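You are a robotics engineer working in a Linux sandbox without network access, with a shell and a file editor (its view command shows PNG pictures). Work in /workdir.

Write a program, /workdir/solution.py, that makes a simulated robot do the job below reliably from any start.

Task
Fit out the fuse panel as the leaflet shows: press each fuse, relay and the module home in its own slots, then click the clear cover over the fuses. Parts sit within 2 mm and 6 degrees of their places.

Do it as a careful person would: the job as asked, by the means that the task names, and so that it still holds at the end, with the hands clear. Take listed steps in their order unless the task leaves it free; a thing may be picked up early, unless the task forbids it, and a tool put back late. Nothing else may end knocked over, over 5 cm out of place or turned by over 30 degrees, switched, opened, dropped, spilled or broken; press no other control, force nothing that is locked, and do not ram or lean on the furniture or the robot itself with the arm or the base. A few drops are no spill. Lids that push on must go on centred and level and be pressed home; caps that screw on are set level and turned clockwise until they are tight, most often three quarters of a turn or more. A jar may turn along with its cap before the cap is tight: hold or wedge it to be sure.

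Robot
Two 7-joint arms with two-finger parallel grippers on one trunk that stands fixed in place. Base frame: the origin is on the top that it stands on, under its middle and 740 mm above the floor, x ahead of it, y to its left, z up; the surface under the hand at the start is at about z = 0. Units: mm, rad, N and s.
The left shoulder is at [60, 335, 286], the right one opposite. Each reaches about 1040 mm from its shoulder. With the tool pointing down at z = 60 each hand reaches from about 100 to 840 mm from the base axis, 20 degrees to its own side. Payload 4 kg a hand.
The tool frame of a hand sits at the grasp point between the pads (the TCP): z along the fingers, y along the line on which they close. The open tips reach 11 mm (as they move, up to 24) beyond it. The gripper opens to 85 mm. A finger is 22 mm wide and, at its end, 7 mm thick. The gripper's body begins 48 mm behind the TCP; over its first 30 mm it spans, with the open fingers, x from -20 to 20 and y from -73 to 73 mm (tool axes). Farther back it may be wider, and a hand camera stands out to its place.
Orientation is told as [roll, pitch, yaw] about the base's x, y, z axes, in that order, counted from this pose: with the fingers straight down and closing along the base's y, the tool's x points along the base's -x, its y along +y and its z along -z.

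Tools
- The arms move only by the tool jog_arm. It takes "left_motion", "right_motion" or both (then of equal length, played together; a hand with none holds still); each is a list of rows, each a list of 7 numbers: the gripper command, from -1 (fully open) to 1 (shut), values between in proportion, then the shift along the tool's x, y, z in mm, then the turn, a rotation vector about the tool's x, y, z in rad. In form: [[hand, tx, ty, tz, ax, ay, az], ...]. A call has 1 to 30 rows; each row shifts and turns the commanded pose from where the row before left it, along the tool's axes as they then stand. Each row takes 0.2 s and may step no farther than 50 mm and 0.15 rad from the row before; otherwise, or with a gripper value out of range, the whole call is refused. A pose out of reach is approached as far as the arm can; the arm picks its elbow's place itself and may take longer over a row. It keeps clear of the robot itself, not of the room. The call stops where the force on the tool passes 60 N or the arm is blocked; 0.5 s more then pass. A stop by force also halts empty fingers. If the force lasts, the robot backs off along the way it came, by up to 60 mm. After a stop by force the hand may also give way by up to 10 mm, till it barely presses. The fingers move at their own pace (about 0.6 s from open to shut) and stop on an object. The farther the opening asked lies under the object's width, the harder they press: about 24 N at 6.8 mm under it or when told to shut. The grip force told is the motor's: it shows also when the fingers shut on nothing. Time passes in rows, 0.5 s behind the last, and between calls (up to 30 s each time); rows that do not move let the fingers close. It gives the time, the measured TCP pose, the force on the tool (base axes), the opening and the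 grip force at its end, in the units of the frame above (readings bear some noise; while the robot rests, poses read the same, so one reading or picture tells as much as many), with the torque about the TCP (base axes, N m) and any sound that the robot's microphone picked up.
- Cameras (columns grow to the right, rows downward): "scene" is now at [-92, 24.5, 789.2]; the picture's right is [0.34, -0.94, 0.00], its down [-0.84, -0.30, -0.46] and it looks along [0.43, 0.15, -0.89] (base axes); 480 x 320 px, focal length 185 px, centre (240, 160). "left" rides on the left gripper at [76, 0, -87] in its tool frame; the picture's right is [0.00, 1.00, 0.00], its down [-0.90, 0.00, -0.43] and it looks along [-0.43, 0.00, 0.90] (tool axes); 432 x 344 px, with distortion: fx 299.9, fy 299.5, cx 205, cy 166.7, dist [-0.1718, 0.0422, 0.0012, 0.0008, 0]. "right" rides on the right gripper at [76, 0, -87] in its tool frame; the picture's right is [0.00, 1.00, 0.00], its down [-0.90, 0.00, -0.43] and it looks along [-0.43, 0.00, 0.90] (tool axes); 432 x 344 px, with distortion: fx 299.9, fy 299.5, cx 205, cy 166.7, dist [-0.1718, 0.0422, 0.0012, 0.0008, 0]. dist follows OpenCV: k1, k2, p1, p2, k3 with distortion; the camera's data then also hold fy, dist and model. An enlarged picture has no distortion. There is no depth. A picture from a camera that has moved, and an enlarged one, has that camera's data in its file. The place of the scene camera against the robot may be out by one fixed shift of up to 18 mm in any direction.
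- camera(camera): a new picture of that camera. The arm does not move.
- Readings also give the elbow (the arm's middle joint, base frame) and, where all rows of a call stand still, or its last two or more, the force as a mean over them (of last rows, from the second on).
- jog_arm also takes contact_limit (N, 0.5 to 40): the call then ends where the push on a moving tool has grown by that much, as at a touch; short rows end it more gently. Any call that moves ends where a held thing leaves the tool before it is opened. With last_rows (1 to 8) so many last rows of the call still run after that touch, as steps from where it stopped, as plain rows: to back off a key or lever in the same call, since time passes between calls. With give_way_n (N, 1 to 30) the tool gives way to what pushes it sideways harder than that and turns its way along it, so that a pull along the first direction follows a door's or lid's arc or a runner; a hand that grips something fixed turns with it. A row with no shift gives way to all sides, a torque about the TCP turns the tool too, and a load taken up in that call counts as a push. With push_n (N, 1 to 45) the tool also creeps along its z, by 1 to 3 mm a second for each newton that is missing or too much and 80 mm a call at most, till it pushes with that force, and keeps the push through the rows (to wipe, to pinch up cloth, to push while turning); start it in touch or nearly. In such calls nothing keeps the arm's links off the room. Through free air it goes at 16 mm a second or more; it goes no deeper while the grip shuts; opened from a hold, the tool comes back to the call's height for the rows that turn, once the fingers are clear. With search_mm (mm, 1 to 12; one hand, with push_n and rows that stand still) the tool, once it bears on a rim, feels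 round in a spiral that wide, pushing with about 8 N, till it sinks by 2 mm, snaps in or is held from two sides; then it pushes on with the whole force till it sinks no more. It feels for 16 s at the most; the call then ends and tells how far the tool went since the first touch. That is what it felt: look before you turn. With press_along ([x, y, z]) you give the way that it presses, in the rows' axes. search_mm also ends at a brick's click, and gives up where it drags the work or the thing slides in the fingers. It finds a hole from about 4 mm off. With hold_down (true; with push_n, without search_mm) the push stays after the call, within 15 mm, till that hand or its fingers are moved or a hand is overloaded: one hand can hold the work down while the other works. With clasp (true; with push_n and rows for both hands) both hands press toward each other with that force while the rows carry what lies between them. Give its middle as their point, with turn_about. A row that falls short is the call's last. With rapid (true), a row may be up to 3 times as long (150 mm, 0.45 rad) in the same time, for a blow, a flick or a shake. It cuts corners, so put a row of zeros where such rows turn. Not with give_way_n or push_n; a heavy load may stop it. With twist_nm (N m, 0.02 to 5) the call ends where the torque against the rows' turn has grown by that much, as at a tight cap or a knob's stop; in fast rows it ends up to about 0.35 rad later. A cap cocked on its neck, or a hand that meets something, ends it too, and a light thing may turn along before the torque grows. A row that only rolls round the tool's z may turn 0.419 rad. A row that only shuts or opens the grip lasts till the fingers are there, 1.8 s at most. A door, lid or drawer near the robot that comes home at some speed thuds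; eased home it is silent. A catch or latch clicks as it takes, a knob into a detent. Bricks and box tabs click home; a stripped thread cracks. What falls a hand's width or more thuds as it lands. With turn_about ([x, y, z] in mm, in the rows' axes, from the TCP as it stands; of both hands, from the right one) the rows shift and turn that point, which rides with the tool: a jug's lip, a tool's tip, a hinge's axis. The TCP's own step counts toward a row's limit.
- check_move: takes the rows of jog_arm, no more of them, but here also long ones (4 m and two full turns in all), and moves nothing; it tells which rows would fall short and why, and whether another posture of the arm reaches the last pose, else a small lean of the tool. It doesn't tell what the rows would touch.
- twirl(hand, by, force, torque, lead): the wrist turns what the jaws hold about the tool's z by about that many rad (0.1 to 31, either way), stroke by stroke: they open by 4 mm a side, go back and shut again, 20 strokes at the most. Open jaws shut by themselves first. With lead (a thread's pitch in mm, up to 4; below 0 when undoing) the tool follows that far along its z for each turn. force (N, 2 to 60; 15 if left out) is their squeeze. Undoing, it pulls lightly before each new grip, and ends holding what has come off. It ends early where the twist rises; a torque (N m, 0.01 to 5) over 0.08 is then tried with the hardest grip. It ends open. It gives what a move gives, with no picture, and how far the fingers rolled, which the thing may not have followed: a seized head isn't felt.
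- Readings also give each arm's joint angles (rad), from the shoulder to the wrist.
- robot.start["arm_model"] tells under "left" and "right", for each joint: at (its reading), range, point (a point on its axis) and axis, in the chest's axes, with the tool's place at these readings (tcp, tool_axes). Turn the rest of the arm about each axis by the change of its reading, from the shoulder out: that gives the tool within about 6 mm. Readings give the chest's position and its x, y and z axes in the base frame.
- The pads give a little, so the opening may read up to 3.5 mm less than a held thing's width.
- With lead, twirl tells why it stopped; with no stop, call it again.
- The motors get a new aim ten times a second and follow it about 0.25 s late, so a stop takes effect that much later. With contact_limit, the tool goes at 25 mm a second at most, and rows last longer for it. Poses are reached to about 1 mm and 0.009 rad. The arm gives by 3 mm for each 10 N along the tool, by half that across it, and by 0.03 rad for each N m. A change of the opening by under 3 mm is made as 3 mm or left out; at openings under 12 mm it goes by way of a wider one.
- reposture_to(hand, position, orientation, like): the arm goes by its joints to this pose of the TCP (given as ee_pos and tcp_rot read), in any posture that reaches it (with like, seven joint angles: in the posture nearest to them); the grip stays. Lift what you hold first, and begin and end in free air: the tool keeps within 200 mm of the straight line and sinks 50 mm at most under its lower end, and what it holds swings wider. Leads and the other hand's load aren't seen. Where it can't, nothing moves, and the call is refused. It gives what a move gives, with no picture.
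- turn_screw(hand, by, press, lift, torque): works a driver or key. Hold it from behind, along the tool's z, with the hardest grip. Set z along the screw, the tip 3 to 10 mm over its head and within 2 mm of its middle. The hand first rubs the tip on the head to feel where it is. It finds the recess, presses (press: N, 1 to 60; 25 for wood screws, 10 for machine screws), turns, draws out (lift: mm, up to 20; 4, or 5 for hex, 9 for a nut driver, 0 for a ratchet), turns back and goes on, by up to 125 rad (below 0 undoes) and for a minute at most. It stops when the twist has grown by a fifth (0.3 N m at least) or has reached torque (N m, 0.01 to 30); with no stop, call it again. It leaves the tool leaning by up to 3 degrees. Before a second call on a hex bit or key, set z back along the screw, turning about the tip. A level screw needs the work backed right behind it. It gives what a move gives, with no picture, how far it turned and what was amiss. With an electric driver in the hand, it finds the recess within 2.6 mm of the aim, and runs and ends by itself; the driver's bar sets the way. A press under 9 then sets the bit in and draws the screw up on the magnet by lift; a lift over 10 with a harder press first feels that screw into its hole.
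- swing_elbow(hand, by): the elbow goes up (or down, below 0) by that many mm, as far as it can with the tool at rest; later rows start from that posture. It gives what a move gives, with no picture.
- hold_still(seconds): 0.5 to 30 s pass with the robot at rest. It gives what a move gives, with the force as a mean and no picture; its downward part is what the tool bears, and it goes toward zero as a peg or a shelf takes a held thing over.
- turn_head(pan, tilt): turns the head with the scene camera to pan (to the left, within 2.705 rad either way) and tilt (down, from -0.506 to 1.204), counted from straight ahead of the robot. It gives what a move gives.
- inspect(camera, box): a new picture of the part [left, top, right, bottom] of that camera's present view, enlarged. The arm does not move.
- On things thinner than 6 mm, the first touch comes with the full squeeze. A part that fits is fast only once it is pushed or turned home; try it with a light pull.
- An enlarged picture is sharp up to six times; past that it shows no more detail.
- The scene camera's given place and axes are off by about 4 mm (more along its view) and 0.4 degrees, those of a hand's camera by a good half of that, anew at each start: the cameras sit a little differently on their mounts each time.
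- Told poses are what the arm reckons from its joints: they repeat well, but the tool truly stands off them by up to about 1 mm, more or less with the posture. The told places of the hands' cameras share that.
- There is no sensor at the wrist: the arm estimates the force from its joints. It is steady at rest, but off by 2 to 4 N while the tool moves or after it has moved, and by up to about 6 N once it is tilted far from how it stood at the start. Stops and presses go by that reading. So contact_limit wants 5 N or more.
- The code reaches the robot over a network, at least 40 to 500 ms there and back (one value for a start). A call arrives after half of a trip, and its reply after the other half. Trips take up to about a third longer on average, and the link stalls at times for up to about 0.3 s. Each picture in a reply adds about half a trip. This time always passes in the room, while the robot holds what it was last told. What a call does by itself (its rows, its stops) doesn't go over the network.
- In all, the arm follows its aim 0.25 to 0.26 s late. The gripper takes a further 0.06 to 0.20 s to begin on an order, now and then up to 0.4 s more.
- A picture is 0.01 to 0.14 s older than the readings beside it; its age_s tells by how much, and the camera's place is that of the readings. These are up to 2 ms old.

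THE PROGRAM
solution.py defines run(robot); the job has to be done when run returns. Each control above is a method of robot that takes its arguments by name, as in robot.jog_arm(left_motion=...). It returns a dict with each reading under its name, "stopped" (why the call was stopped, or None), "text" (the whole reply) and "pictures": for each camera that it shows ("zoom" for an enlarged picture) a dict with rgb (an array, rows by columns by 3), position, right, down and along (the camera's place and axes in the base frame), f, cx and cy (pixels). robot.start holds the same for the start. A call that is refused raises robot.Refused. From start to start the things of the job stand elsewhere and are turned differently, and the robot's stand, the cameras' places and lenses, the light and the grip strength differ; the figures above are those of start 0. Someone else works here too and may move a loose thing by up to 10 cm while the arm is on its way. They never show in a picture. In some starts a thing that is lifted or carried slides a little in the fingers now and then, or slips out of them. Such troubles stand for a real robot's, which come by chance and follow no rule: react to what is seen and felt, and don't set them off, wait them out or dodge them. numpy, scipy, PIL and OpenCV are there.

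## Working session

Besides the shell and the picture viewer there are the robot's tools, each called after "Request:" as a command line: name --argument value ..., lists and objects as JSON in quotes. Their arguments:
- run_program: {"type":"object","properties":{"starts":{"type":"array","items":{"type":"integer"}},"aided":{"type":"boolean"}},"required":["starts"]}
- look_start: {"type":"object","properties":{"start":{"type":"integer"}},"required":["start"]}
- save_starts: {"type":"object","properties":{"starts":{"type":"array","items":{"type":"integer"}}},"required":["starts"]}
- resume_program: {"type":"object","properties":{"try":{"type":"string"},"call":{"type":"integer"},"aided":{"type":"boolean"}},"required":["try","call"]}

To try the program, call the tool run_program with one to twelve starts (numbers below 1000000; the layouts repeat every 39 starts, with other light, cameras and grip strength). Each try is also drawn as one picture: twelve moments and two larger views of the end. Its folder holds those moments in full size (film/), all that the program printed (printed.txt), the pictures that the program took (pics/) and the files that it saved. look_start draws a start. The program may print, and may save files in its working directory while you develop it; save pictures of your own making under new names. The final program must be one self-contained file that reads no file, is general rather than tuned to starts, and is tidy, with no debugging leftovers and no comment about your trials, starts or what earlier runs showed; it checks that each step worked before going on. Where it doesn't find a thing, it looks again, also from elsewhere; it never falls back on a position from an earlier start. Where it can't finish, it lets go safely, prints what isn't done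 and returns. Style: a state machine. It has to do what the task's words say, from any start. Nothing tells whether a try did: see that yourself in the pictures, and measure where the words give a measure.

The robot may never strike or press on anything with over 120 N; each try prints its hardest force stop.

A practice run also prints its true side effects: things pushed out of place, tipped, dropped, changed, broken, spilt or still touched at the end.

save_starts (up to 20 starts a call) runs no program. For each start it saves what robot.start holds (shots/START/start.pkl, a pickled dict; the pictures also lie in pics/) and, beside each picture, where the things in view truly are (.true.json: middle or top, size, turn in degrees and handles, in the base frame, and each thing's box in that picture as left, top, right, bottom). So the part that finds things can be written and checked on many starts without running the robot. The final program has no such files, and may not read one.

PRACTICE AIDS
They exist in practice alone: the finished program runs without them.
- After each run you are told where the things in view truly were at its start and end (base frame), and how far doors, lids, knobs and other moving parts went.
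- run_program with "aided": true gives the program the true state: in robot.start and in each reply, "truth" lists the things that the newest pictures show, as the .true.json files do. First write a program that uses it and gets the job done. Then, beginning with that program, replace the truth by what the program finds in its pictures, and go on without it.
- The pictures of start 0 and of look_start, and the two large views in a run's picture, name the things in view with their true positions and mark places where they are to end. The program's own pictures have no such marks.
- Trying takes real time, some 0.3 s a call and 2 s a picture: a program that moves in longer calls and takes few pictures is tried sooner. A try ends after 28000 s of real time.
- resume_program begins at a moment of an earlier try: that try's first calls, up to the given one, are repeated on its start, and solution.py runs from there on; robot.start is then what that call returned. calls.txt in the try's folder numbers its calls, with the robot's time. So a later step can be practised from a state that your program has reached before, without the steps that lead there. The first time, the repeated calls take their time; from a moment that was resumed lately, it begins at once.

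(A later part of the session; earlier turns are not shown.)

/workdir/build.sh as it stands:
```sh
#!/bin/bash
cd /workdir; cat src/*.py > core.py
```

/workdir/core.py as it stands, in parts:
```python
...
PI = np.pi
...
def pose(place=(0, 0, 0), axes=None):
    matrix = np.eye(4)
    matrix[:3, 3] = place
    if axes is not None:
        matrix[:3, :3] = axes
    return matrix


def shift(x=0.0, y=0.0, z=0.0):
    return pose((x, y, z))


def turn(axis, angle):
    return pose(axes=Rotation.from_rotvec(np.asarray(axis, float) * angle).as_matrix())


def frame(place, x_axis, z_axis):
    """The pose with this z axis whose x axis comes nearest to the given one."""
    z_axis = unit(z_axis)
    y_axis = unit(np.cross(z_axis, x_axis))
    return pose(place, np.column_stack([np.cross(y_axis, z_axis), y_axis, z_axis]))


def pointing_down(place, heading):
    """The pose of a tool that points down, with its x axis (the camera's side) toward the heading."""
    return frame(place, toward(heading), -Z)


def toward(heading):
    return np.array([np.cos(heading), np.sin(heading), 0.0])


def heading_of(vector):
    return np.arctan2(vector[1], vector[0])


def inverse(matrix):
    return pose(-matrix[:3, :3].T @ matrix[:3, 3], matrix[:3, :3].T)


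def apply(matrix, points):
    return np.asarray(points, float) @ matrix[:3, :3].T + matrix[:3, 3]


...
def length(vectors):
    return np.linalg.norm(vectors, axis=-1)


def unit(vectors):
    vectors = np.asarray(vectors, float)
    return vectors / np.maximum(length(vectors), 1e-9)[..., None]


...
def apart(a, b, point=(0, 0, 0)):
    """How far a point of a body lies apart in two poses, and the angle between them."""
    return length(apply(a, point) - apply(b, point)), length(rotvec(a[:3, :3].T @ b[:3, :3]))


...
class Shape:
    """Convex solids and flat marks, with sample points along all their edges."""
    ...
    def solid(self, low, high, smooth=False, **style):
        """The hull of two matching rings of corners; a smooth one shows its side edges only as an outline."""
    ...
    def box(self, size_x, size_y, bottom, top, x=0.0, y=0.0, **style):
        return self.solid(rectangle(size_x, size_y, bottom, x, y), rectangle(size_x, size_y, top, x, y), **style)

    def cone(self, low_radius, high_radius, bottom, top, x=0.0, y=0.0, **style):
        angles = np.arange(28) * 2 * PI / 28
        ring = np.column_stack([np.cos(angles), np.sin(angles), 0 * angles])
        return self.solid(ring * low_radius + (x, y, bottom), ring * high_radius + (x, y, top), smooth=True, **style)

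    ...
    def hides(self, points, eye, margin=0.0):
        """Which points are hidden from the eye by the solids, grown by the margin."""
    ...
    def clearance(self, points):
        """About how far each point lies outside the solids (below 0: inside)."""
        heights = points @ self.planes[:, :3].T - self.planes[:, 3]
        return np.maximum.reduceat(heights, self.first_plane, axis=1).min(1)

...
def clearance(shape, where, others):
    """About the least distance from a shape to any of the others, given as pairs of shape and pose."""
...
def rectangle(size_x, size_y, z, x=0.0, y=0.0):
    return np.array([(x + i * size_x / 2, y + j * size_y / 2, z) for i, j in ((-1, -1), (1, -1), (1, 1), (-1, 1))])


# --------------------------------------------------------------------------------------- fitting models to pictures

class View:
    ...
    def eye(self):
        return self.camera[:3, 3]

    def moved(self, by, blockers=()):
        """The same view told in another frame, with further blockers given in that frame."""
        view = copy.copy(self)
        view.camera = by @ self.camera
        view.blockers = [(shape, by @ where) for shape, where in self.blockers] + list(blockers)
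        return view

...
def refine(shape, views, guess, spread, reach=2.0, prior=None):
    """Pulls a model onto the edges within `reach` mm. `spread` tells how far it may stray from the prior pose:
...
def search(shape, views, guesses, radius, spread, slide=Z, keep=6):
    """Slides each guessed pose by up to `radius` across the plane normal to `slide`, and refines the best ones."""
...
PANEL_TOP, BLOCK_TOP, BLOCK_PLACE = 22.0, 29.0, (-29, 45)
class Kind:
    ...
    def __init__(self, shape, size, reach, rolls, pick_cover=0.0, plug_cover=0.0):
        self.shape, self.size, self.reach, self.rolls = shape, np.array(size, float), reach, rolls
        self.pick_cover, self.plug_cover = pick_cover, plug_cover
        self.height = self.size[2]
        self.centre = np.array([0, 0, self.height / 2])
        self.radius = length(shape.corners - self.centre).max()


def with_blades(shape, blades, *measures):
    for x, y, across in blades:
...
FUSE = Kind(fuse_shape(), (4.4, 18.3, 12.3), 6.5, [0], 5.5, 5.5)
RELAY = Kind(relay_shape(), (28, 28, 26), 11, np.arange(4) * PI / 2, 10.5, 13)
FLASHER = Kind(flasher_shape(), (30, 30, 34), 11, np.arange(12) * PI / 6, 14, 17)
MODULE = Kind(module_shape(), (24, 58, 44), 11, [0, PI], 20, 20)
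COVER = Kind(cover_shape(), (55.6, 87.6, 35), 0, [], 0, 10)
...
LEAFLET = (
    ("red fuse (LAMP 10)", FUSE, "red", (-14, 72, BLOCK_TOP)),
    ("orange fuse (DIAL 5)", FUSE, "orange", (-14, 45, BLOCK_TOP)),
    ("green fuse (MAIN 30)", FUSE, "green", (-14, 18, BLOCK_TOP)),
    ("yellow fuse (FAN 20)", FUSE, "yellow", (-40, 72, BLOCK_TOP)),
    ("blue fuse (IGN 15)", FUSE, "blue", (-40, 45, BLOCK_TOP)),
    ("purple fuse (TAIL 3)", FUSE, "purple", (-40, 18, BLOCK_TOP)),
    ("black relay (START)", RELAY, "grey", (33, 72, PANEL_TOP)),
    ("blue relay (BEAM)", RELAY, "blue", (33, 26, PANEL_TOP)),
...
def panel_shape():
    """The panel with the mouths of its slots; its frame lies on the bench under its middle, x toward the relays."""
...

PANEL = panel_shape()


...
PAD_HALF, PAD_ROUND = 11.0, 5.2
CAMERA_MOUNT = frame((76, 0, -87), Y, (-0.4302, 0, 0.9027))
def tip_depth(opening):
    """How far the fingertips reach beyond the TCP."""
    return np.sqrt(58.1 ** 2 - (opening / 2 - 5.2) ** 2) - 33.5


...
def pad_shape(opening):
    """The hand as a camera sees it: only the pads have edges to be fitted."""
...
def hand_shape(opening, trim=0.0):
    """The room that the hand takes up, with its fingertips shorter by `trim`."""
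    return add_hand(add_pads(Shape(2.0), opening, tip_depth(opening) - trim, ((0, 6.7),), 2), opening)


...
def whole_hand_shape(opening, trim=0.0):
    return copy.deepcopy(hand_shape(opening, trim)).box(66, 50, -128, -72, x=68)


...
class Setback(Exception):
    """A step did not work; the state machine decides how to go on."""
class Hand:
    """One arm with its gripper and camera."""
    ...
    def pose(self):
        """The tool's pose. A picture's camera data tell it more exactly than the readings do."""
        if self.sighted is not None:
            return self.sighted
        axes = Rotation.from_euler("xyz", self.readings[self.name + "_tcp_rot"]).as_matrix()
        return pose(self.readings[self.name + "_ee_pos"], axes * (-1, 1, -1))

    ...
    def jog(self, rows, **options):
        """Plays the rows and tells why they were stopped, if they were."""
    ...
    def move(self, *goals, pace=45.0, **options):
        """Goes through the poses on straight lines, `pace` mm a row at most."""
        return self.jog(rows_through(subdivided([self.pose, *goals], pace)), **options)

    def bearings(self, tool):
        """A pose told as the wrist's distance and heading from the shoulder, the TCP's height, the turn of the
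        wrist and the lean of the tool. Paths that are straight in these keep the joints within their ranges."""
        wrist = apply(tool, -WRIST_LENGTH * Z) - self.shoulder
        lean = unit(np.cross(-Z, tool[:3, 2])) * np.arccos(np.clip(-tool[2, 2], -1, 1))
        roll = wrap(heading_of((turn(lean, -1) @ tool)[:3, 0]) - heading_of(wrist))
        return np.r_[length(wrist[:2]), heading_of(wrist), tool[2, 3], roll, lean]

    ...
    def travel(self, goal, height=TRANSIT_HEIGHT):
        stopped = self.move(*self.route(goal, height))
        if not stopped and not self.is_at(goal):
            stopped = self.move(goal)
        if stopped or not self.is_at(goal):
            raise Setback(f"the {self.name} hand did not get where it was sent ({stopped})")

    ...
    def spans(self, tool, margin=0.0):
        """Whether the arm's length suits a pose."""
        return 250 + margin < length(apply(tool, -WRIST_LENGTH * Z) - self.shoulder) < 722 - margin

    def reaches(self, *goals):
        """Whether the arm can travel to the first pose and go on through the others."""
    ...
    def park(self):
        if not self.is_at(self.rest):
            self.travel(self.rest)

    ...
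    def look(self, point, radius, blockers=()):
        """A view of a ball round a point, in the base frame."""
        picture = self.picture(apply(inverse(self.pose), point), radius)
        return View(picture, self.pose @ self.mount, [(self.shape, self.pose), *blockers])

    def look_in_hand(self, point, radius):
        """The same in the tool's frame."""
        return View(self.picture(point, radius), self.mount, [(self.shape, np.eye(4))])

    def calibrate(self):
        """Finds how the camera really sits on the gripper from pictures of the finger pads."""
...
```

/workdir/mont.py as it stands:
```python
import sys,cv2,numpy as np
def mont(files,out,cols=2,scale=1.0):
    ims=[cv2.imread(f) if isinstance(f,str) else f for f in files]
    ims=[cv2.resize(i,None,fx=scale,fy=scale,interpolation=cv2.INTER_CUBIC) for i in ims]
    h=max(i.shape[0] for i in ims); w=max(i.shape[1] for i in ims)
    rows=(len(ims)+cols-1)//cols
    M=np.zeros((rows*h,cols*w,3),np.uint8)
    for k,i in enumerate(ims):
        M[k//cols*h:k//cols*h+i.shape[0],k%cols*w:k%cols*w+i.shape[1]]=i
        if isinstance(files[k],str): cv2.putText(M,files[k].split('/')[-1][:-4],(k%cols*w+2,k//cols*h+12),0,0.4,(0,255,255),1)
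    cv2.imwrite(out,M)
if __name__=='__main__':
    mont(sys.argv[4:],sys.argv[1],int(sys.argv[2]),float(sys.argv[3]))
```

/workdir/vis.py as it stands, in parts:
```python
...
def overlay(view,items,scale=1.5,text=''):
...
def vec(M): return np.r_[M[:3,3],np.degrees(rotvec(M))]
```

```bash
cd /workdir && python - <<'E'
s=open('src/40_models.py').read()
s=s.replace('''PANEL = panel_shape()
''','''def fixture_shape():
    """The panel, its bolts and the three wooden holders beside it, as obstacles."""
    shape = Shape(3.0).box(120, 192, 4, PANEL_TOP).box(50, 82, PANEL_TOP, BLOCK_TOP, *BLOCK_PLACE).box(127, 226, 0, 4)
    for x, y in itertools.product((-51, 51), (-104.5, 104.5)):
        shape.box(10, 10, 4, 9, x, y)
    return shape.box(108, 108, 0, 14, -10, -200).box(52, 88, 0, 14, 103, -190).box(116, 96, 0, 14, -6, 195)


def stand_shape():
    """The bench with the feet of the head's post and of the two arms."""
    shape = Shape(2000.0).box(3000, 3000, -50, 0)
    shape.spacing = 10.0
    return shape.cone(52, 52, 0, 400).cone(48, 48, 0, 400, 60, 330).cone(48, 48, 0, 400, 60, -330)


def leaflet_shape():
    """The leaning sheet; its frame lies in the middle of its foot, x toward its back."""
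    return Shape(8.0).solid(rectangle(200, 420, 0, x=100), rectangle(4, 420, 265, x=137))


PANEL, FIXTURE, STAND, SHEET = panel_shape(), fixture_shape(), stand_shape(), leaflet_shape()
''')
s=s.replace('''        self.radius = length(shape.corners - self.centre).max()
''','''        self.radius = length(shape.corners - self.centre).max()
        cells = np.array(list(itertools.product((np.arange(8) + 0.5) / 8 - 0.5, repeat=3)))
        self.body = self.centre + cells * self.size
''')
open('src/40_models.py','w').write(s)
E
cat > src/60_bench.py <<'E'


# -------------------------------------------------------------------------------------------------------- the bench

class Thing:
    """A part as it was last seen."""

    def __init__(self, kind, colour, where):
        self.kind, self.colour, self.pose = kind, colour, where

    @property
    def place(self):
        return apply(self.pose, self.kind.centre)


class Bench:
    """Where everything is known to be."""

    def __init__(self):
        self.panel = self.sheet = None
        self.loose, self.fitted, self.bumps = [], [], []

    def obstacles(self, place, without=None, radius=130.0):
        near = [thing for thing in self.loose + self.fitted
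                if thing is not without and length(thing.place[:2] - place[:2]) < radius]
        fixed = [(STAND, np.eye(4)), (FIXTURE, self.panel), (SHEET, self.sheet)]
        return ([(shape, where) for shape, where in fixed if where is not None]
                + [(thing.kind.shape, thing.pose) for thing in near] + self.bumps)

    def floor(self, points):
        """The height of the highest surface under each point, give or take a few mm."""
        local = apply(inverse(self.panel), points)
        heights = np.zeros(len(points))
        for level in (4, 14, PANEL_TOP, BLOCK_TOP):
            inside = FIXTURE.clearance(local * (1, 1, 0) + (level - 0.01) * Z) < 0
            heights[inside & (points[:, 2] > level - 3)] = level
        return heights

    def settled(self, kind, where, eye):
        """A fitted pose slid along the line of sight till it rests on what lies under it."""
        corners = apply(where, kind.shape.corners)
        gap = (corners[:, 2] - self.floor(corners)).min()
        sight = apply(where, kind.centre) - eye
        return pose(-sight * gap / sight[2]) @ where if abs(gap) < 4 else where


def lying_poses(kind, place, headings=24):
    rest = pose(place + Z * kind.size[0] / 2)
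    return [rest @ turn(Z, heading) @ turn(Y, PI / 2) @ turn(Z, roll) @ pose(-kind.centre)
            for heading in np.arange(headings) * 2 * PI / headings for roll in kind.rolls]


def standing_poses(kind, place, headings=24):
    return [pose(place) @ turn(Z, heading) for heading in np.arange(headings) * 2 * PI / headings]


def rolled(kind, where):
    """The poses that a part's body can't tell from the given one."""
    return [where @ turn(Z, roll) for roll in kind.rolls] or [where]
E
cat > src/70_grasp.py <<'E'


# -------------------------------------------------------------------------------------------------- choosing a grasp

PLUG, OFFER, FETCH = "plug", "offer", "fetch"
TIP_TRIM, LEAST_CLEARANCE = 2.0, 1.2
RIB_WIDTH = 8.0


class Grasp:
    """A way to take a part: to plug it in as it is held, to offer it to the other hand, or only to fetch it."""

    def __init__(self, purpose, tool, width, cost):
        self.purpose, self.tool, self.width, self.cost = purpose, tool, width, cost
        self.opening = None

    def share(self, thing):
        """How much of the part's body lies between the pads."""
        body = apply(inverse(self.tool) @ thing.pose, thing.kind.body)
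        beyond = np.maximum(np.column_stack([np.abs(body[:, 0]) - PAD_HALF, body[:, 2] - tip_depth(self.width)])
                            + PAD_ROUND, 0)
        return (length(beyond) < PAD_ROUND).mean()

    def fit_in(self, thing, obstacles):
        """Draws the hand back and narrows it till it touches nothing else; tells whether a hold is left."""
        least = 0.08 if thing.kind is COVER else 0.17
        while self.share(thing) >= least:
            room = clearance(whole_hand_shape(round(self.width), TIP_TRIM), self.tool, obstacles)
            if room >= LEAST_CLEARANCE:
                for play in (12, 7, 4):
                    room = clearance(whole_hand_shape(round(self.width + play), TIP_TRIM), self.tool, obstacles)
                    if room >= LEAST_CLEARANCE:
                        self.opening = self.width + play
                        return True
            self.tool = self.tool @ shift(z=-np.clip(LEAST_CLEARANCE + 0.05 - room, 0.3, 2))
        return False


def grasps_of(thing):
    """All the ways to take a part, whatever stands round it."""
    kind, where = thing.kind, thing.pose
    if kind is FLASHER and abs(where[2, 2]) < 0.7:
        where = where @ turn(Z, heading_of(where[2, :2]))
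    axes, found = where[:3, :3].T, []
    for closing, facing in itertools.product(range(3), (1, -1)):
        down = max({0, 1, 2} - {closing}, key=lambda index: abs(axes[index, 2]))
        side = 3 - closing - down
        width = kind.size[closing] + (kind.reach if closing == 2 else 0)
        if abs(axes[closing, 2]) > 0.5 or width > 70:
            continue
        aim = apply(where, kind.centre - Z * (kind.reach / 2 if closing == 2 else 0))
        square = frame(aim, facing * axes[side], -np.sign(axes[down, 2]) * axes[down])
        depth = min(kind.size[down] / 2 + 1.5, 9)
        any_side = kind in (RELAY, FLASHER)
        ways = [(FETCH, width, along * kind.size[side], depth, pitch, 6 + 2 * abs(along) + 2 * (closing == 2))
                for along in ((0, 0.5, -0.5, 0.9, -0.9) if kind is FUSE else (0, 0.3, -0.3))
                for pitch in (0, 0.3, -0.3, 0.6, -0.6)]
        if down == 2 and axes[2, 2] > 0.8 and (closing == 0 or any_side):
            width = RIB_WIDTH if kind is COVER else width
            depth = kind.plug_cover - kind.height / 2
            ways += [(purpose, width, 0, depth, pitch, cost) for purpose, pitch, cost in
                     [(PLUG, 0, 0)] + [(FETCH, pitch, 4) for pitch in (0, 0.3, -0.3, 0.6, -0.6)]]
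        if side == 2 and facing == -1 and kind is not COVER and (closing == 1 or any_side):
            along = kind.height / 2 - kind.pick_cover + PAD_HALF
            ways += [(OFFER, width, along, depth, pitch, 1) for pitch in (0, 0.2, -0.2)]
        for purpose, width, along, depth, pitch, cost in ways:
            tool = square @ turn(Y, pitch) @ shift(along, 0, depth + abs(pitch) * 4 - tip_depth(width))
            if tool[2, 2] < -0.7:
                found.append(Grasp(purpose, tool, width, cost + 3 * abs(pitch)))
    return sorted(found, key=lambda grasp: grasp.cost)


def plug_grip(kind, part, cover, closing):
    """The tool's pose with the fingers over the top `cover` mm of a part, closing as near along `closing` as the
    part's sides allow."""
    sides = {RELAY: (X, Y, -X, -Y), FLASHER: (closing @ part[:3, :3] * (1, 1, 0),)}.get(kind, (X, -X))
    side = max((part[:3, :3] @ unit(side) for side in sides), key=lambda side: side @ closing)
    place = apply(part, Z * (kind.height - cover + tip_depth(kind.size[0])))
    return frame(place, np.cross(side, -part[:3, 2]), -part[:3, 2])
E
cat > src/80_job.py <<'E'


# ------------------------------------------------------------------------------------------------ the state machine

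class Job:
    """Each state is a method that returns the next state."""

    def __init__(self, robot):
        self.robot, self.readings = robot, dict(robot.start)
        self.left, self.right = self.hands = [Hand(robot, self.readings, name) for name in ("left", "right")]
        self.bench = Bench()
        self.step = self.thing = self.grasp = self.holder = self.held = None

    @property
    def kind(self):
        return self.step[1]

    @property
    def seat(self):
        return self.bench.panel @ pose(self.step[3])

    def other(self, hand):
        return self.right if hand is self.left else self.left

    def send(self, hand, goal):
        self.other(hand).park()
        hand.travel(goal)

    # ----------------------------------------------------------------------------------------------------- looking

    def view_poses(self, place, height):
        """Hands and poses from which to look at a place, the handiest first."""
        found = []
        for hand, standoff, roll in itertools.product(self.hands, (-25, 50, 120), np.arange(-3, 5) * PI / 4):
            heading = heading_of(place - hand.shoulder) + roll
            tool = pointing_down(place * (1, 1, 0) + standoff * toward(heading) + Z * (place[2] + height), heading)
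            if hand.spans(tool, 10):
                found.append((0.3 * abs(roll) + 0.02 * standoff + apart(hand.pose, tool)[0] / 300, hand, tool))
        for _, hand, tool in sorted(found, key=lambda entry: entry[0]):
            obstacles = self.bench.obstacles(place)
            hidden = STAND.hides(place[None] + 2 * Z, apply(tool, hand.mount[:3, 3]), 15 * (place[2] > 15))[0]
            if not hidden and clearance(whole_hand_shape(85), tool, obstacles) > 20:
                self.other(hand).park()
                if hand.reaches(tool):
                    yield hand, tool

    def go_and_look(self, place, radius, height=110):
        for hand, tool in self.view_poses(place, height):
            hand.asked_opening = 85
            self.send(hand, tool)
            return hand.look(place, radius)
        raise Setback("no hand can look there")

    def refit_panel(self, hand, place, radius, blockers=()):
        standing = [(thing.kind.shape, thing.pose) for thing in self.bench.fitted]
        view = hand.look(place, radius, [*standing, *blockers])
        fit = refine(PANEL, [view], self.bench.panel, (2, 2, 1, 0.003, 0.003, 0.005), 2.5)
        note("panel", fit, view, PANEL)
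        if fit.score < 0.45:
            raise Setback("the panel is not where it was")
        self.bench.panel = fit.pose
        return view

    def fit_in_hand(self, views, guess):
        """The held part's pose in the tool's frame, also where it has slid or turned between the fingers."""
        kind, spread = self.kind, (3, 1, 3, 0.04, 0.2, 0.04)
        fit = refine(kind.shape, views, guess, spread, 1.5)
        if fit.score < 0.7:
            middle = apply(guess, kind.shape.middle)
            sight = unit(middle - views[0].eye)
            guesses = [pose(middle + sight * depth) @ turn(Y, angle) @ pose(-middle) @ guess
                       for angle in np.arange(-4, 5) * 0.13 for depth in (-4, 0, 4)]
            fit = max([fit] + search(kind.shape, views, guesses, 10, spread, sight), key=lambda fit: fit.merit)
        return fit

    def watch_held(self, watcher):
        """Measures the held part with both hands' cameras; tells where the watching hand is in the holder's frame."""
        holder, kind = self.holder, self.kind
        middle = apply(self.held, kind.shape.middle)
        own = holder.look_in_hand(middle, kind.radius + 8)
        other = watcher.look(apply(holder.pose, middle), kind.radius + 12)
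        across = inverse(holder.pose)
        pads = refine(pad_shape(holder.opening), [other.moved(across, [(kind.shape, self.held)])], np.eye(4),
                      (1.5, 1.5, 1.5, 0.003, 0.003, 0.003), 2.5)
        note("pads", pads, other.moved(across), pad_shape(holder.opening))
        if pads.score > 0.4:
            across = inverse(pads.pose) @ across
        views = [other.moved(across, [(holder.shape, np.eye(4))]),
                 own.moved(np.eye(4), [(watcher.shape, across @ watcher.pose)])]
        fit = self.fit_in_hand(views, self.held)
        note("held " + holder.name, fit, views[0], kind.shape, self.held)
        note("held " + holder.name, fit, views[1], kind.shape, self.held)
        if fit.score < 0.4:
            raise Setback("the part can't be made out in the fingers")
        self.held = fit.pose
        return across @ watcher.pose

    # ------------------------------------------------------------------------------------------------------ picking

    def plug_poses(self, held, lift=0.0):
        turns = (0, PI) if self.kind in (FUSE, COVER) else (0,)
        return [self.seat @ shift(z=lift) @ turn(Z, angle) @ inverse(held) for angle in turns]

    def can_plug(self, hand):
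        return hand.spans(pointing_down(self.seat[:3, 3] + Z * (self.kind.height + 20), 0), 4)

    def takers(self, grasp):
        """The hands for which a grasp leads on."""
        if grasp.purpose == PLUG:
            return [hand for hand in self.hands if self.can_plug(hand)]
        if grasp.purpose == OFFER:
            return [hand for hand in self.hands if self.can_plug(self.other(hand))]
        return self.hands

    def approach(self):
        """Chooses a grasp, goes to just above it and looks at the part from there."""
        thing, bench = self.thing, self.bench
        obstacles = bench.obstacles(thing.place, thing)
        for grasp in grasps_of(thing):
            hands = [hand for hand in self.takers(grasp) if hand.spans(grasp.tool)]
            if not hands or not grasp.fit_in(thing, obstacles):
                continue
            above = grasp.tool @ shift(z=-25)
            for hand in sorted(hands, key=lambda hand: abs(length(grasp.tool[:3, 3] - hand.shoulder) - 520)):
                self.other(hand).park()
                if hand.reaches(grasp.tool @ shift(z=-70), grasp.tool):
                    hand.asked_opening = 60 + 25 * (thing.kind is not FUSE)
                    hand.travel(grasp.tool @ shift(z=-70))
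                    hand.asked_opening = grasp.opening + 10
                    hand.move(above)
                    self.grasp, self.holder = grasp, hand
                    log("grasp", hand.name, grasp.purpose, grasp.cost, grasp.opening, grasp.share(thing))
                    return self.pick
        raise Setback("there is no way to take the part")

    def pick(self):
        thing, hand, grasp, kind = self.thing, self.holder, self.grasp, self.kind
        obstacles = self.bench.obstacles(thing.place, thing)
        view = hand.look(apply(thing.pose, kind.shape.middle), kind.radius + 8, obstacles[1:])
        fit = search(kind.shape, [view], rolled(kind, thing.pose), 6, (3, 3, 2, 0.04, 0.04, 0.1) if kind is not FLASHER else (3, 3, 2, 0.2, 0.2, 0.1))[0]
        note("above", fit, view, kind.shape, thing.pose)
        if fit.score < 0.45:
            raise Setback("the part is no longer there")
        thing.pose = self.bench.settled(kind, fit.pose, view.eye)
        alike = [other for other in grasps_of(thing) if (other.purpose, other.width) == (grasp.purpose, grasp.width)]
        grasp = min(alike, key=lambda other: np.dot(apart(other.tool, grasp.tool), (1, 40)))
        if not grasp.fit_in(thing, obstacles):
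            raise Setback("the fingers have no room")
        hand.grip(grasp.opening)
        hand.move(grasp.tool @ shift(z=-18))
        hand.move(grasp.tool, pace=5, contact_limit=8)
        if apart(hand.pose, grasp.tool)[0] > 2.5:
            raise Setback("the fingers met something")
        hand.grip(0)
        log("width", hand.opening, hand.force)
        if not grasp.width - 3.5 < hand.opening < grasp.width + 2:
            raise Setback("the fingers did not shut on the part")
        self.held = inverse(hand.pose) @ thing.pose
        self.bench.loose.remove(thing)
        hand.move(shift(z=40) @ hand.pose, pace=15)
        return {PLUG: self.plug, OFFER: self.hand_over, FETCH: self.put_down}[grasp.purpose]

    def put_down(self):
        raise Setback("todo")

    # ---------------------------------------------------------------------------------------------------- handing over

    def hand_over(self):
        giver, kind = self.holder, self.kind
        taker = self.other(giver)
        giver.travel(frame((350, 14 * giver.side, 165), (0, giver.side, -1), (0, -giver.side, -1)))
        view = giver.look_in_hand(apply(self.held, kind.shape.middle), kind.radius + 8)
        fit = self.fit_in_hand([view], self.held)
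        if kind in (RELAY, FLASHER, MODULE):
            spread = (1, 1, 1, 0.25 if kind is FLASHER else 0.03, 0.03, 0.03)
            fits = sorted((refine(kind.shape, [view], guess, spread, 1.5) for guess in rolled(kind, fit.pose)), key=lambda fit: -fit.merit)
            log("rolls", [round(f.key_score, 2) for f in fits])
            fit = fits[0]
        note("in hand", fit, view, kind.shape, self.held)
        if fit.score < 0.4:
            raise Setback("the part has left the fingers")
        self.held = fit.pose
        closing = Z * np.sign(np.cross(giver.pose[:3, 2], giver.pose[:3, 0])[0])
        grip = giver.pose @ plug_grip(kind, self.held, kind.plug_cover, closing)
        taker.asked_opening = kind.size[0] + 22
        taker.travel(grip @ shift(z=-90))
        taker.move(grip @ shift(z=-kind.plug_cover - 12))
        taker_pose = self.watch_held(taker)
        for cover in np.arange(kind.plug_cover, 0.5 * kind.plug_cover, -0.3):
            grip = plug_grip(kind, self.held, cover, closing)
            if clearance(hand_shape(round(kind.size[0])), grip, [(giver.shape, np.eye(4))]) > 1.2:
                break
        else:
            raise Setback("too little of the part stands out of the fingers")
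        taker.asked_opening = kind.size[0] + 12
        stopped = taker.move(taker.pose @ inverse(taker_pose) @ grip, pace=6, contact_limit=8)
        taker.grip(0)
        log("taken", cover, stopped, taker.opening, taker.force, giver.force)
        if not kind.size[0] - 3.5 < taker.opening < kind.size[0] + 2.5:
            raise Setback("the other hand did not shut on the part")
        giver.grip(giver.opening + 14)
        self.holder, self.held = taker, inverse(grip) @ self.held
        giver.asked_opening = min(85, giver.asked_opening + 20)
        giver.move(giver.pose @ shift(z=-32), pace=12)
        self.watch_held(giver)
        giver.move(giver.pose @ shift(z=-60))
        giver.park()
        return self.plug

    # ------------------------------------------------------------------------------------------------------ plugging

    def plug(self):
        hand, kind = self.holder, self.kind
        way = int(np.argmin([abs(hand.bearings(tool)[3]) for tool in self.plug_poses(self.held)]))
        hand.travel(self.plug_poses(self.held, kind.reach + 25)[way])
        for gap in (9, 2.5):
            view = self.refit_panel(hand, self.seat[:3, 3], 45, [(kind.shape, hand.pose @ self.held)])
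            hand.move(self.plug_poses(self.held, kind.reach + gap + 7 * (kind is COVER))[way], pace=8)
        view = hand.look_in_hand(apply(self.held, kind.shape.middle), kind.radius + 6)
        note("before", refine(kind.shape, [view], self.held, (0.7, 0.7, 0.7, 0.02, 0.02, 0.02), 1.2), view, kind.shape, self.held)
        log("off", vec(inverse(self.seat) @ hand.pose @ self.held), hand.force)
        for force in (8, 16, 24, 32):
            stopped = hand.jog([np.zeros(6)] * 5, push_n=force, press_along=list(-self.held[:3, 2]))
            log("push", force, stopped, vec(inverse(self.seat) @ hand.pose @ self.held), hand.force, hand.opening)
        hand.grip(hand.opening + 6)
        hand.move(shift(z=kind.plug_cover + 10) @ hand.pose, pace=10)
        return self.press

    def press(self):
        hand, kind = self.holder, self.kind
        for turn_ in range(2):
            view = hand.look(apply(self.seat, kind.centre), kind.radius + 8, [(PANEL, self.bench.panel)] + [(thing.kind.shape, thing.pose) for thing in self.bench.fitted])
            fit = search(kind.shape, [view], [self.seat @ shift(z=z) for z in (0, 2, 4, 7)], 1, (0.3, 0.3, 3, 0.02, 0.02, 0.02))[0]
            note("seated", fit, view, kind.shape, self.seat)
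            if turn_:
                break
            hand.grip(0)
            top = pointing_down(apply(self.seat, Z * (kind.height + tip_depth(0))), heading_of(hand.pose[:3, 0]))
            hand.move(shift(z=3) @ top)
            for force in (8, 35):
                stopped = hand.jog([np.zeros(6)] * 5, push_n=force)
                log("press", force, stopped, vec(inverse(top) @ hand.pose), hand.force)
            hand.move(shift(z=15) @ top)
            hand.grip(70)
        self.bench.fitted.append(Thing(kind, self.step[2], self.seat))
        return None
E
cat > devlog.py <<'E'
"""dev logging: Wrap(robot), note(), log()"""
import core,pickle,numpy as np,cv2,time,traceback
from vis import overlay,mont,vec
class Wrap:
    def __init__(s,r): s.r=r; s.start=r.start; s.Refused=r.Refused; s.n=0; s.last=None; s.truth={}; s.see(r.start); ROB.append(s)
    def see(s,r):
        for t in r.get('truth') or []:
            k=t['name']
            if k=='black relay':
                o=[n for n in s.truth if n.startswith(k)]
                near=[n for n in o if np.hypot(*np.subtract(s.truth[n]['centre'],t['centre'])[:2])<20]
                k=near[0] if near else k+str(len(o))
            s.truth[k]=t
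    def __getattr__(s,k):
        f=getattr(s.r,k)
        def g(**kw):
            r=f(**kw); s.n+=1; s.last=r
            if r['pictures']: s.see(r)
            if k=='jog_arm':
                t=r['text']; extra=[l for l in t.split('\n') if not l.startswith(('left_','right_','time_s','chest','head'))]
                if extra: log('   >',' | '.join(extra)[:260])
            return r
        return g
SH=[]; ROB=[]; LOG=open('log.txt','w'); VIEWS=[]
def log(*a):
    a=[round(float(x),2) if isinstance(x,(float,np.floating)) else x for x in a]
    print(f'[{ROB[0].n}]' if ROB else '',*a,file=LOG,flush=True)
def note(text,fit,view,shape,ref=None):
    log(text,f'#{len(SH)} s={fit.score:.2f} k={fit.key_score:.2f}',vec(fit.pose) if ref is None else vec(core.inverse(ref)@fit.pose))
    SH.append(overlay(view,[(shape,fit.pose)],1.0,f'{len(SH)} {text} {fit.score:.2f}'))
    cv2.imwrite(f'n{len(SH)-1:03d}.jpg',SH[-1],[1,88])
def show(view,items,text=''):
    SH.append(overlay(view,items,1.0,f'{len(SH)} {text}')); cv2.imwrite(f'n{len(SH)-1:03d}.jpg',SH[-1],[1,88])
core.log,core.note,core.vec,core.show=log,note,vec,show
E
cat > solution.py <<'E'
import sys; sys.path.insert(0,'/workdir')
from core import *
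from devlog import *
NAMES={'ignition module':9,'flasher relay':10,'fuse cover':11,'red fuse':0,'orange fuse':1,'green fuse':2,'yellow fuse':3,'blue fuse':4,'purple fuse':5,'blue relay':7,'black relay0':6,'black relay1':8}
def run(robot):
    robot=Wrap(robot); J=Job(robot)
    for h in J.hands:
        h.park(); log(h.calibrate(),vec(inverse(CAMERA_MOUNT)@h.mount))
    robot.camera(camera='scene'); T=robot.truth
    c=T['relay holder']['centre']; J.bench.panel=shift(c[0]+10,c[1]+200,0)
    t=T['fuse panel leaflet']; J.bench.sheet=pose([*t['centre'][:2],0])@turn(Z,np.radians(t['yaw']+90))@shift(-96)
    for name in ['yellow fuse','red fuse','green fuse','black relay0','ignition module','flasher relay','fuse cover']:
        log('=====',name); J.step=LEAFLET[NAMES[name]]; K=J.kind
        try:
            p=np.array([*T[name]['centre'][:2],0.])
            v=J.go_and_look(p,K.radius+15)
            G=standing_poses(K,p) if K is COVER else lying_poses(K,p)
            f=search(K.shape,[v],G,12,[9,9,2,.06,.06,1] if K is not FLASHER else [9,9,2,.25,.25,1])[0]; note('found',f,v,K.shape)
            J.thing=Thing(K,J.step[2],J.bench.settled(K,f.pose,v.eye)); J.bench.loose.append(J.thing)
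            log(J.thing.place,T[name]['centre'])
            s=J.approach
            while s: s=s()
        except Setback as e:
            log('SETBACK',e)
            for h in J.hands:
                h.grip(60); h.move(h.pose@shift(z=-40))
            for h in J.hands: h.park()
    for h in J.hands: h.park()
E
cat > sheet.py <<'E'
"""sheet.py run a b [cols] -> v/a.png"""
import sys,glob,cv2
from mont import mont
d=glob.glob('/workdir/runs/'+sys.argv[1]+'*')[0]
ids=[]
for a in sys.argv[2].split(','):
    ids+=list(range(int(a.split('-')[0]),int(a.split('-')[-1])+1))
ims=[cv2.imread(f'{d}/n{i:03d}.jpg') for i in ids]; ims=[i for i in ims if i is not None]
mont(ims,'/workdir/v/a.png',int(sys.argv[3]) if len(sys.argv)>3 else 4,float(sys.argv[4]) if len(sys.argv)>4 else 1.0)
E
./build.sh; python -c "import core"
```

```text
(no output)
```

Request:
run_program --starts '[39]' --aided true

```text
start 39: the program ran to its end; ended at 538 s after 310 calls; force stops 0; side effects: none; picture: runs/013_start39/film.png
truly, at the start (base frame, mm): red fuse middle [446.0, 232.0, 2.0], turned -110.0 degrees; orange fuse middle [389.0, 449.0, 2.0], turned 73.0 degrees; yellow fuse middle [423.0, 109.0, 2.0], turned 114.0 degrees; black relay middle [415.0, 49.0, 14.0], turned -55.0 degrees; blue relay middle [318.0, -171.0, 14.0], turned -49.0 degrees; black relay middle [177.0, 62.0, 14.0], turned -139.0 degrees; flasher relay middle [450.0, 175.0, 15.0], turned -73.0 degrees; ignition module middle [449.0, -54.0, 12.0], turned -87.0 degrees; fuse cover middle [375.0, 315.0, 18.0], turned -84.0 degrees; ignition holder middle [377.0, -52.0, 7.0], turned -90.0 degrees; relay holder middle [264.0, -62.0, 7.0], turned -90.0 degrees; fuse panel leaflet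 middle [599.0, 131.0, 133.0], turned -88.0 degrees; fuse holder middle [268.0, 333.0, 7.0], turned -90.0 degrees; red banded input gear middle [312.0, -252.0, 10.0], turned -90.0 degrees; input shaft middle [442.0, -325.0, 59.0], turned -90.0 degrees; yellow banded input gear middle [357.0, -317.0, 10.0], turned -90.0 degrees
truly, at the end (base frame, mm): red fuse middle [257.0, 208.0, 32.0], turned 97.0 degrees; orange fuse middle [389.0, 449.0, 2.0], turned 73.0 degrees; yellow fuse middle [239.0, 204.0, 31.0], turned 103.0 degrees; black relay middle [301.0, 210.0, 41.0], turned -90.0 degrees; blue relay middle [318.0, -171.0, 14.0], turned -49.0 degrees; black relay middle [177.0, 62.0, 14.0], turned -139.0 degrees; flasher relay middle [284.0, 62.0, 37.0], turned -93.0 degrees; ignition module middle [247.0, 86.0, 50.0], turned -92.0 degrees; fuse cover middle [375.0, 315.0, 18.0], turned -84.0 degrees; output shaft middle [442.0, -379.0, 59.0], turned -90.0 degrees; blue banded output gear middle [267.0, -707.0, 10.0], turned -90.0 degrees; large knurled nut middle [432.0, -467.0, 8.0], turned 180.0 degrees; white banded output gear middle [372.0, -717.0, 10.0], turned -90.0 degrees; ball bearing middle [347.0, -397.0, 5.0], turned -90.0 degrees; ball bearing middle [272.0, -397.0, 5.0], turned -90.0 degrees; input shaft middle [442.0, -325.0, 59.0], turned -90.0 degrees
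```

```bash
cd /workdir && cut -c1-200 runs/013_start39/log.txt | head -120; python sheet.py 013 0-15
```

```text
[1]    > left joints allow a turn about the tool's z of: [2.967, -3.142]
[2]    > left joints allow a turn about the tool's z of: [2.967, -3.142]
[4]    > left joints allow a turn about the tool's z of: [2.967, -3.142]
[5] True [-1.27 -2.12  0.53 -0.    0.09  0.08]
[6]    > right joints allow a turn about the tool's z of: [4.363, -2.793]
[7]    > right joints allow a turn about the tool's z of: [4.189, -2.967]
[8]    > right joints allow a turn about the tool's z of: [4.189, -2.967]
[10]    > right joints allow a turn about the tool's z of: [4.189, -2.967]
[11] True [-0.44 -2.32 -6.04  0.   -0.03  0.06]
[12] ===== yellow fuse
[14]    > left joints allow a turn about the tool's z of: [4.189, -4.189]
[15] found #0 s=0.84 k=0.85 [419.27 108.28   1.64 -18.41  86.05  19.75]
[15] [425.01 110.73   2.57] [423.0, 109.0, 2.0]
[17]    > left joints allow a turn about the tool's z of: [1.92, -6.283]
[18]    > left joints allow a turn about the tool's z of: [1.92, -6.283]
[18] grasp left offer 1 30.3 0.36
[19] above #1 s=0.90 k=0.88 [-0.89 -0.93  0.59 -0.07  0.48 -0.41]
[20]    > left joints allow a turn about the tool's z of: [1.92, -6.283]
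[21]    > left joints allow a turn about the tool's z of: [1.92, -6.283]
[22]    > left joints allow a turn about the tool's z of: [1.92, -6.283]
[23]    > left joints allow a turn about the tool's z of: [1.92, -6.283]
[23] width 18.4 [1.7 0.  1.7]
[24]    > left joints allow a turn about the tool's z of: [1.92, -6.283]
[25]    > left joints allow a turn about the tool's z of: [5.411, -2.967]
[26]    > left joints allow a turn about the tool's z of: [3.665, -2.443]
[27] in hand #2 s=0.87 k=0.84 [-0.44 -0.36 -0.56 -0.24  0.38 -0.06]
[28]    > right joints allow a turn about the tool's z of: [3.84, -2.269]
[29]    > right joints allow a turn about the tool's z of: [4.014, -2.094]
[31] pads #3 s=0.65 k=0.00 [ 4.95 -2.49  0.03 -0.1   0.05  0.27]
[31] held left #4 s=0.82 k=0.78 [ 0.21 -0.18  0.17  1.21 -0.67 -0.46]
[31] held left #5 s=0.82 k=0.78 [ 0.21 -0.18  0.17  1.21 -0.67 -0.46]
[32]    > right joints allow a turn about the tool's z of: [4.014, -2.094]
[33]    > right joints allow a turn about the tool's z of: [4.014, -2.094]
[33] taken 5.2 None 5.2 [-2.1 -5.2  4.7] [-0.5  3.2 -1.8]
[34]    > left joints allow a turn about the tool's z of: [3.665, -2.443]
[35]    > left joints allow a turn about the tool's z of: [3.84, -2.269]
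[37] pads #6 s=0.75 k=0.00 [ 0.41  0.52 -0.78  0.   -0.05  0.02]
[37] held right #7 s=0.76 k=0.84 [ 0.01  1.52  1.52 -0.57 -0.66 -0.96]
[37] held right #8 s=0.76 k=0.84 [ 0.01  1.52  1.52 -0.57 -0.66 -0.96]
[38]    > left joints allow a turn about the tool's z of: [4.014, -2.269]
[39]    > left joints allow a turn about the tool's z of: [2.967, -3.142]
[40]    > right joints allow a turn about the tool's z of: [4.014, -3.316]
[41] panel #9 s=0.87 k=0.85 [273.82 137.56   0.88   0.02   0.03  -0.08]
[42]    > right joints allow a turn about the tool's z of: [4.014, -3.316]
[43] panel #10 s=0.84 k=0.77 [273.93 137.43   0.78  -0.01   0.05  -0.02]
[44]    > right joints allow a turn about the tool's z of: [4.014, -3.316]
[45] before #11 s=0.62 k=0.50 [ 0.2   0.42 -0.44  1.73 -0.85  0.32]
[45] off [-0.57 -0.64  8.82 -0.28 -0.07 -0.29] [-1.5  0.5  0.1]
[46]    > right joints allow a turn about the tool's z of: [4.014, -3.316]
[46] push 8 None [-0.06  0.54  5.61 -0.05 -0.02 -0.31] [-2.  -1.3  8. ] 5.2
[47]    > right joints allow a turn about the tool's z of: [4.014, -3.316]
[47] push 16 None [ 1.23  0.77  5.61  0.01 -0.2  -0.32] [-1.5 -4.4 16.1] 5.2
[48]    > right joints allow a turn about the tool's z of: [4.014, -3.316]
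[48] push 24 None [ 0.57  1.59  2.41  0.23 -0.08 -0.32] [-2.7 -5.4 22.6] 5.2
[49]    > right joints allow a turn about the tool's z of: [4.014, -3.316] | heard: snap
[49] push 32 None [ 0.4   2.07 -6.89  0.01 -0.31 -0.32] [-4.5 -8.6 32.5] 5.2
[50]    > right joints allow a turn about the tool's z of: [4.014, -3.316]
[51]    > right joints allow a turn about the tool's z of: [4.014, -3.316]
[52] seated #12 s=0.87 k=0.00 [ 0.33  1.09  0.37  0.72 -0.06  0.04]
[53]    > right joints allow a turn about the tool's z of: [4.014, -3.316]
[54]    > right joints allow a turn about the tool's z of: [4.014, -3.316] | heard: pop
[55]    > right joints allow a turn about the tool's z of: [4.014, -3.316]
[55] press 8 None [-0.96  0.37  8.17  0.29 -0.11  0.29] [-0.8 -1.   7.2]
[56]    > right joints allow a turn about the tool's z of: [4.014, -3.316] | heard: snap
[56] press 35 None [-0.16  0.18 13.47  0.23  0.    0.29] [-4.3 -9.9 34.9]
[57]    > right joints allow a turn about the tool's z of: [4.014, -3.316]
[58]    > right joints allow a turn about the tool's z of: [4.014, -3.316] | heard: pop
[59] seated #13 s=0.32 k=0.35 [-1.29  0.9   7.77  0.06 -1.16  1.38]
[59] ===== red fuse
[61]    > right joints allow a turn about the tool's z of: [3.491, -3.142]
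[62] found #14 s=0.83 k=0.91 [ 449.23  230.84    3.85 -114.     18.61  117.38]
[62] [443.24 232.65   2.8 ] [446.0, 232.0, 2.0]
[63]    > right joints allow a turn about the tool's z of: [4.189, -2.967]
[65]    > left joints allow a turn about the tool's z of: [4.189, -4.363]
[66]    > left joints allow a turn about the tool's z of: [4.189, -4.363]
[66] grasp left offer 1.6 30.3 0.42
[67] above #15 s=0.87 k=0.93 [ 0.26 -0.24  0.28 -0.12  0.1   0.35]
[68]    > left joints allow a turn about the tool's z of: [4.189, -4.363]
[69]    > left joints allow a turn about the tool's z of: [4.189, -4.363]
[70]    > left joints allow a turn about the tool's z of: [4.189, -4.363] | stopped in row 4 (left hand): the force on the tool changed by as much as was asked; the commanded pose now lies on the row'
[71]    > left joints allow a turn about the tool's z of: [4.189, -4.363]
[71] width 18.4 [ 0.4 -0.9  1.6]
[72]    > left joints allow a turn about the tool's z of: [4.189, -4.363]
[73]    > left joints allow a turn about the tool's z of: [6.283, -2.443]
[74] in hand #16 s=0.84 k=0.78 [-0.31  1.01 -0.2   0.96  0.71 -0.3 ]
[75]    > right joints allow a turn about the tool's z of: [3.316, -2.793]
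[76]    > right joints allow a turn about the tool's z of: [3.665, -2.618]
[78] pads #17 s=0.64 k=0.00 [ 5.4  -2.85  0.65 -0.06  0.04  0.25]
[78] held left #18 s=0.78 k=0.77 [ 0.13 -0.1   0.01  0.66 -0.98  0.59]
[78] held left #19 s=0.78 k=0.77 [ 0.13 -0.1   0.01  0.66 -0.98  0.59]
[79]    > right joints allow a turn about the tool's z of: [3.665, -2.618]
[80]    > right joints allow a turn about the tool's z of: [3.665, -2.618]
[80] taken 4.3 None 5.5 [-0.9 -2.4  5.9] [ 0.6  1.5 -2.6]
[81]    > left joints allow a turn about the tool's z of: [6.283, -2.443]
[82]    > left joints allow a turn about the tool's z of: [6.283, -2.269]
[84] pads #20 s=0.76 k=0.00 [ 0.83  0.63 -1.52  0.    0.01 -0.01]
[84] held right #21 s=0.72 k=0.87 [-0.63  1.5   0.95 -0.1  -3.28 -5.9 ]
[84] held right #22 s=0.72 k=0.87 [-0.63  1.5   0.95 -0.1  -3.28 -5.9 ]
[85]    > left joints allow a turn about the tool's z of: [4.014, -2.094]
[86]    > left joints allow a turn about the tool's z of: [2.967, -3.142]
[87]    > right joints allow a turn about the tool's z of: [4.189, -3.142]
[88] panel #23 s=0.89 k=0.82 [273.84 137.37   1.02  -0.02  -0.03  -0.13]
[89]    > right joints allow a turn about the tool's z of: [4.189, -3.142]
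[90] panel #24 s=0.89 k=0.81 [274.11 137.37   0.81  -0.07  -0.07  -0.11]
[91]    > right joints allow a turn about the tool's z of: [4.189, -3.142]
[92] before #25 s=0.58 k=0.45 [-0.09  0.51  0.08  0.29  0.12 -0.87]
[92] off [-0.27 -0.24  8.52 -0.02  0.01 -0.3 ] [1.1 0.9 1. ]
[93]    > right joints allow a turn about the tool's z of: [4.189, -3.142]
[93] push 8 None [ 0.62  0.87  5.51  0.05 -0.11 -0.47] [ 1.4 -1.3  7.9] 5.5
[94]    > right joints allow a turn about the tool's z of: [4.189, -3.142]
[94] push 16 None [ 1.17  1.36  4.61  0.23 -0.21 -0.3 ] [ 1.8 -2.5 15.3] 5.2
[95]    > right joints allow a turn about the tool's z of: [4.189, -3.142]
[95] push 24 None [ 0.9   1.93  2.82  0.33 -0.08 -0.36] [ 0.5 -5.4 23.1] 5.5
[96]    > right joints allow a turn about the tool's z of: [4.189, -3.142]
[96] push 32 None [-0.4   4.4  -7.68  0.45 -0.13 -0.3 ] [-2.4 -2.6 22.5] 5.2
[97]    > right joints allow a turn about the tool's z of: [4.189, -3.142]
[98]    > right joints allow a turn about the tool's z of: [4.189, -3.142]
[99] seated #26 s=0.41 k=0.39 [-1.25  0.8   7.03 -0.04 -0.08 -0.52]
[100]    > right joints allow a turn about the tool's z of: [4.189, -3.142]
[101]    > right joints allow a turn about the tool's z of: [4.189, -3.142]
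```

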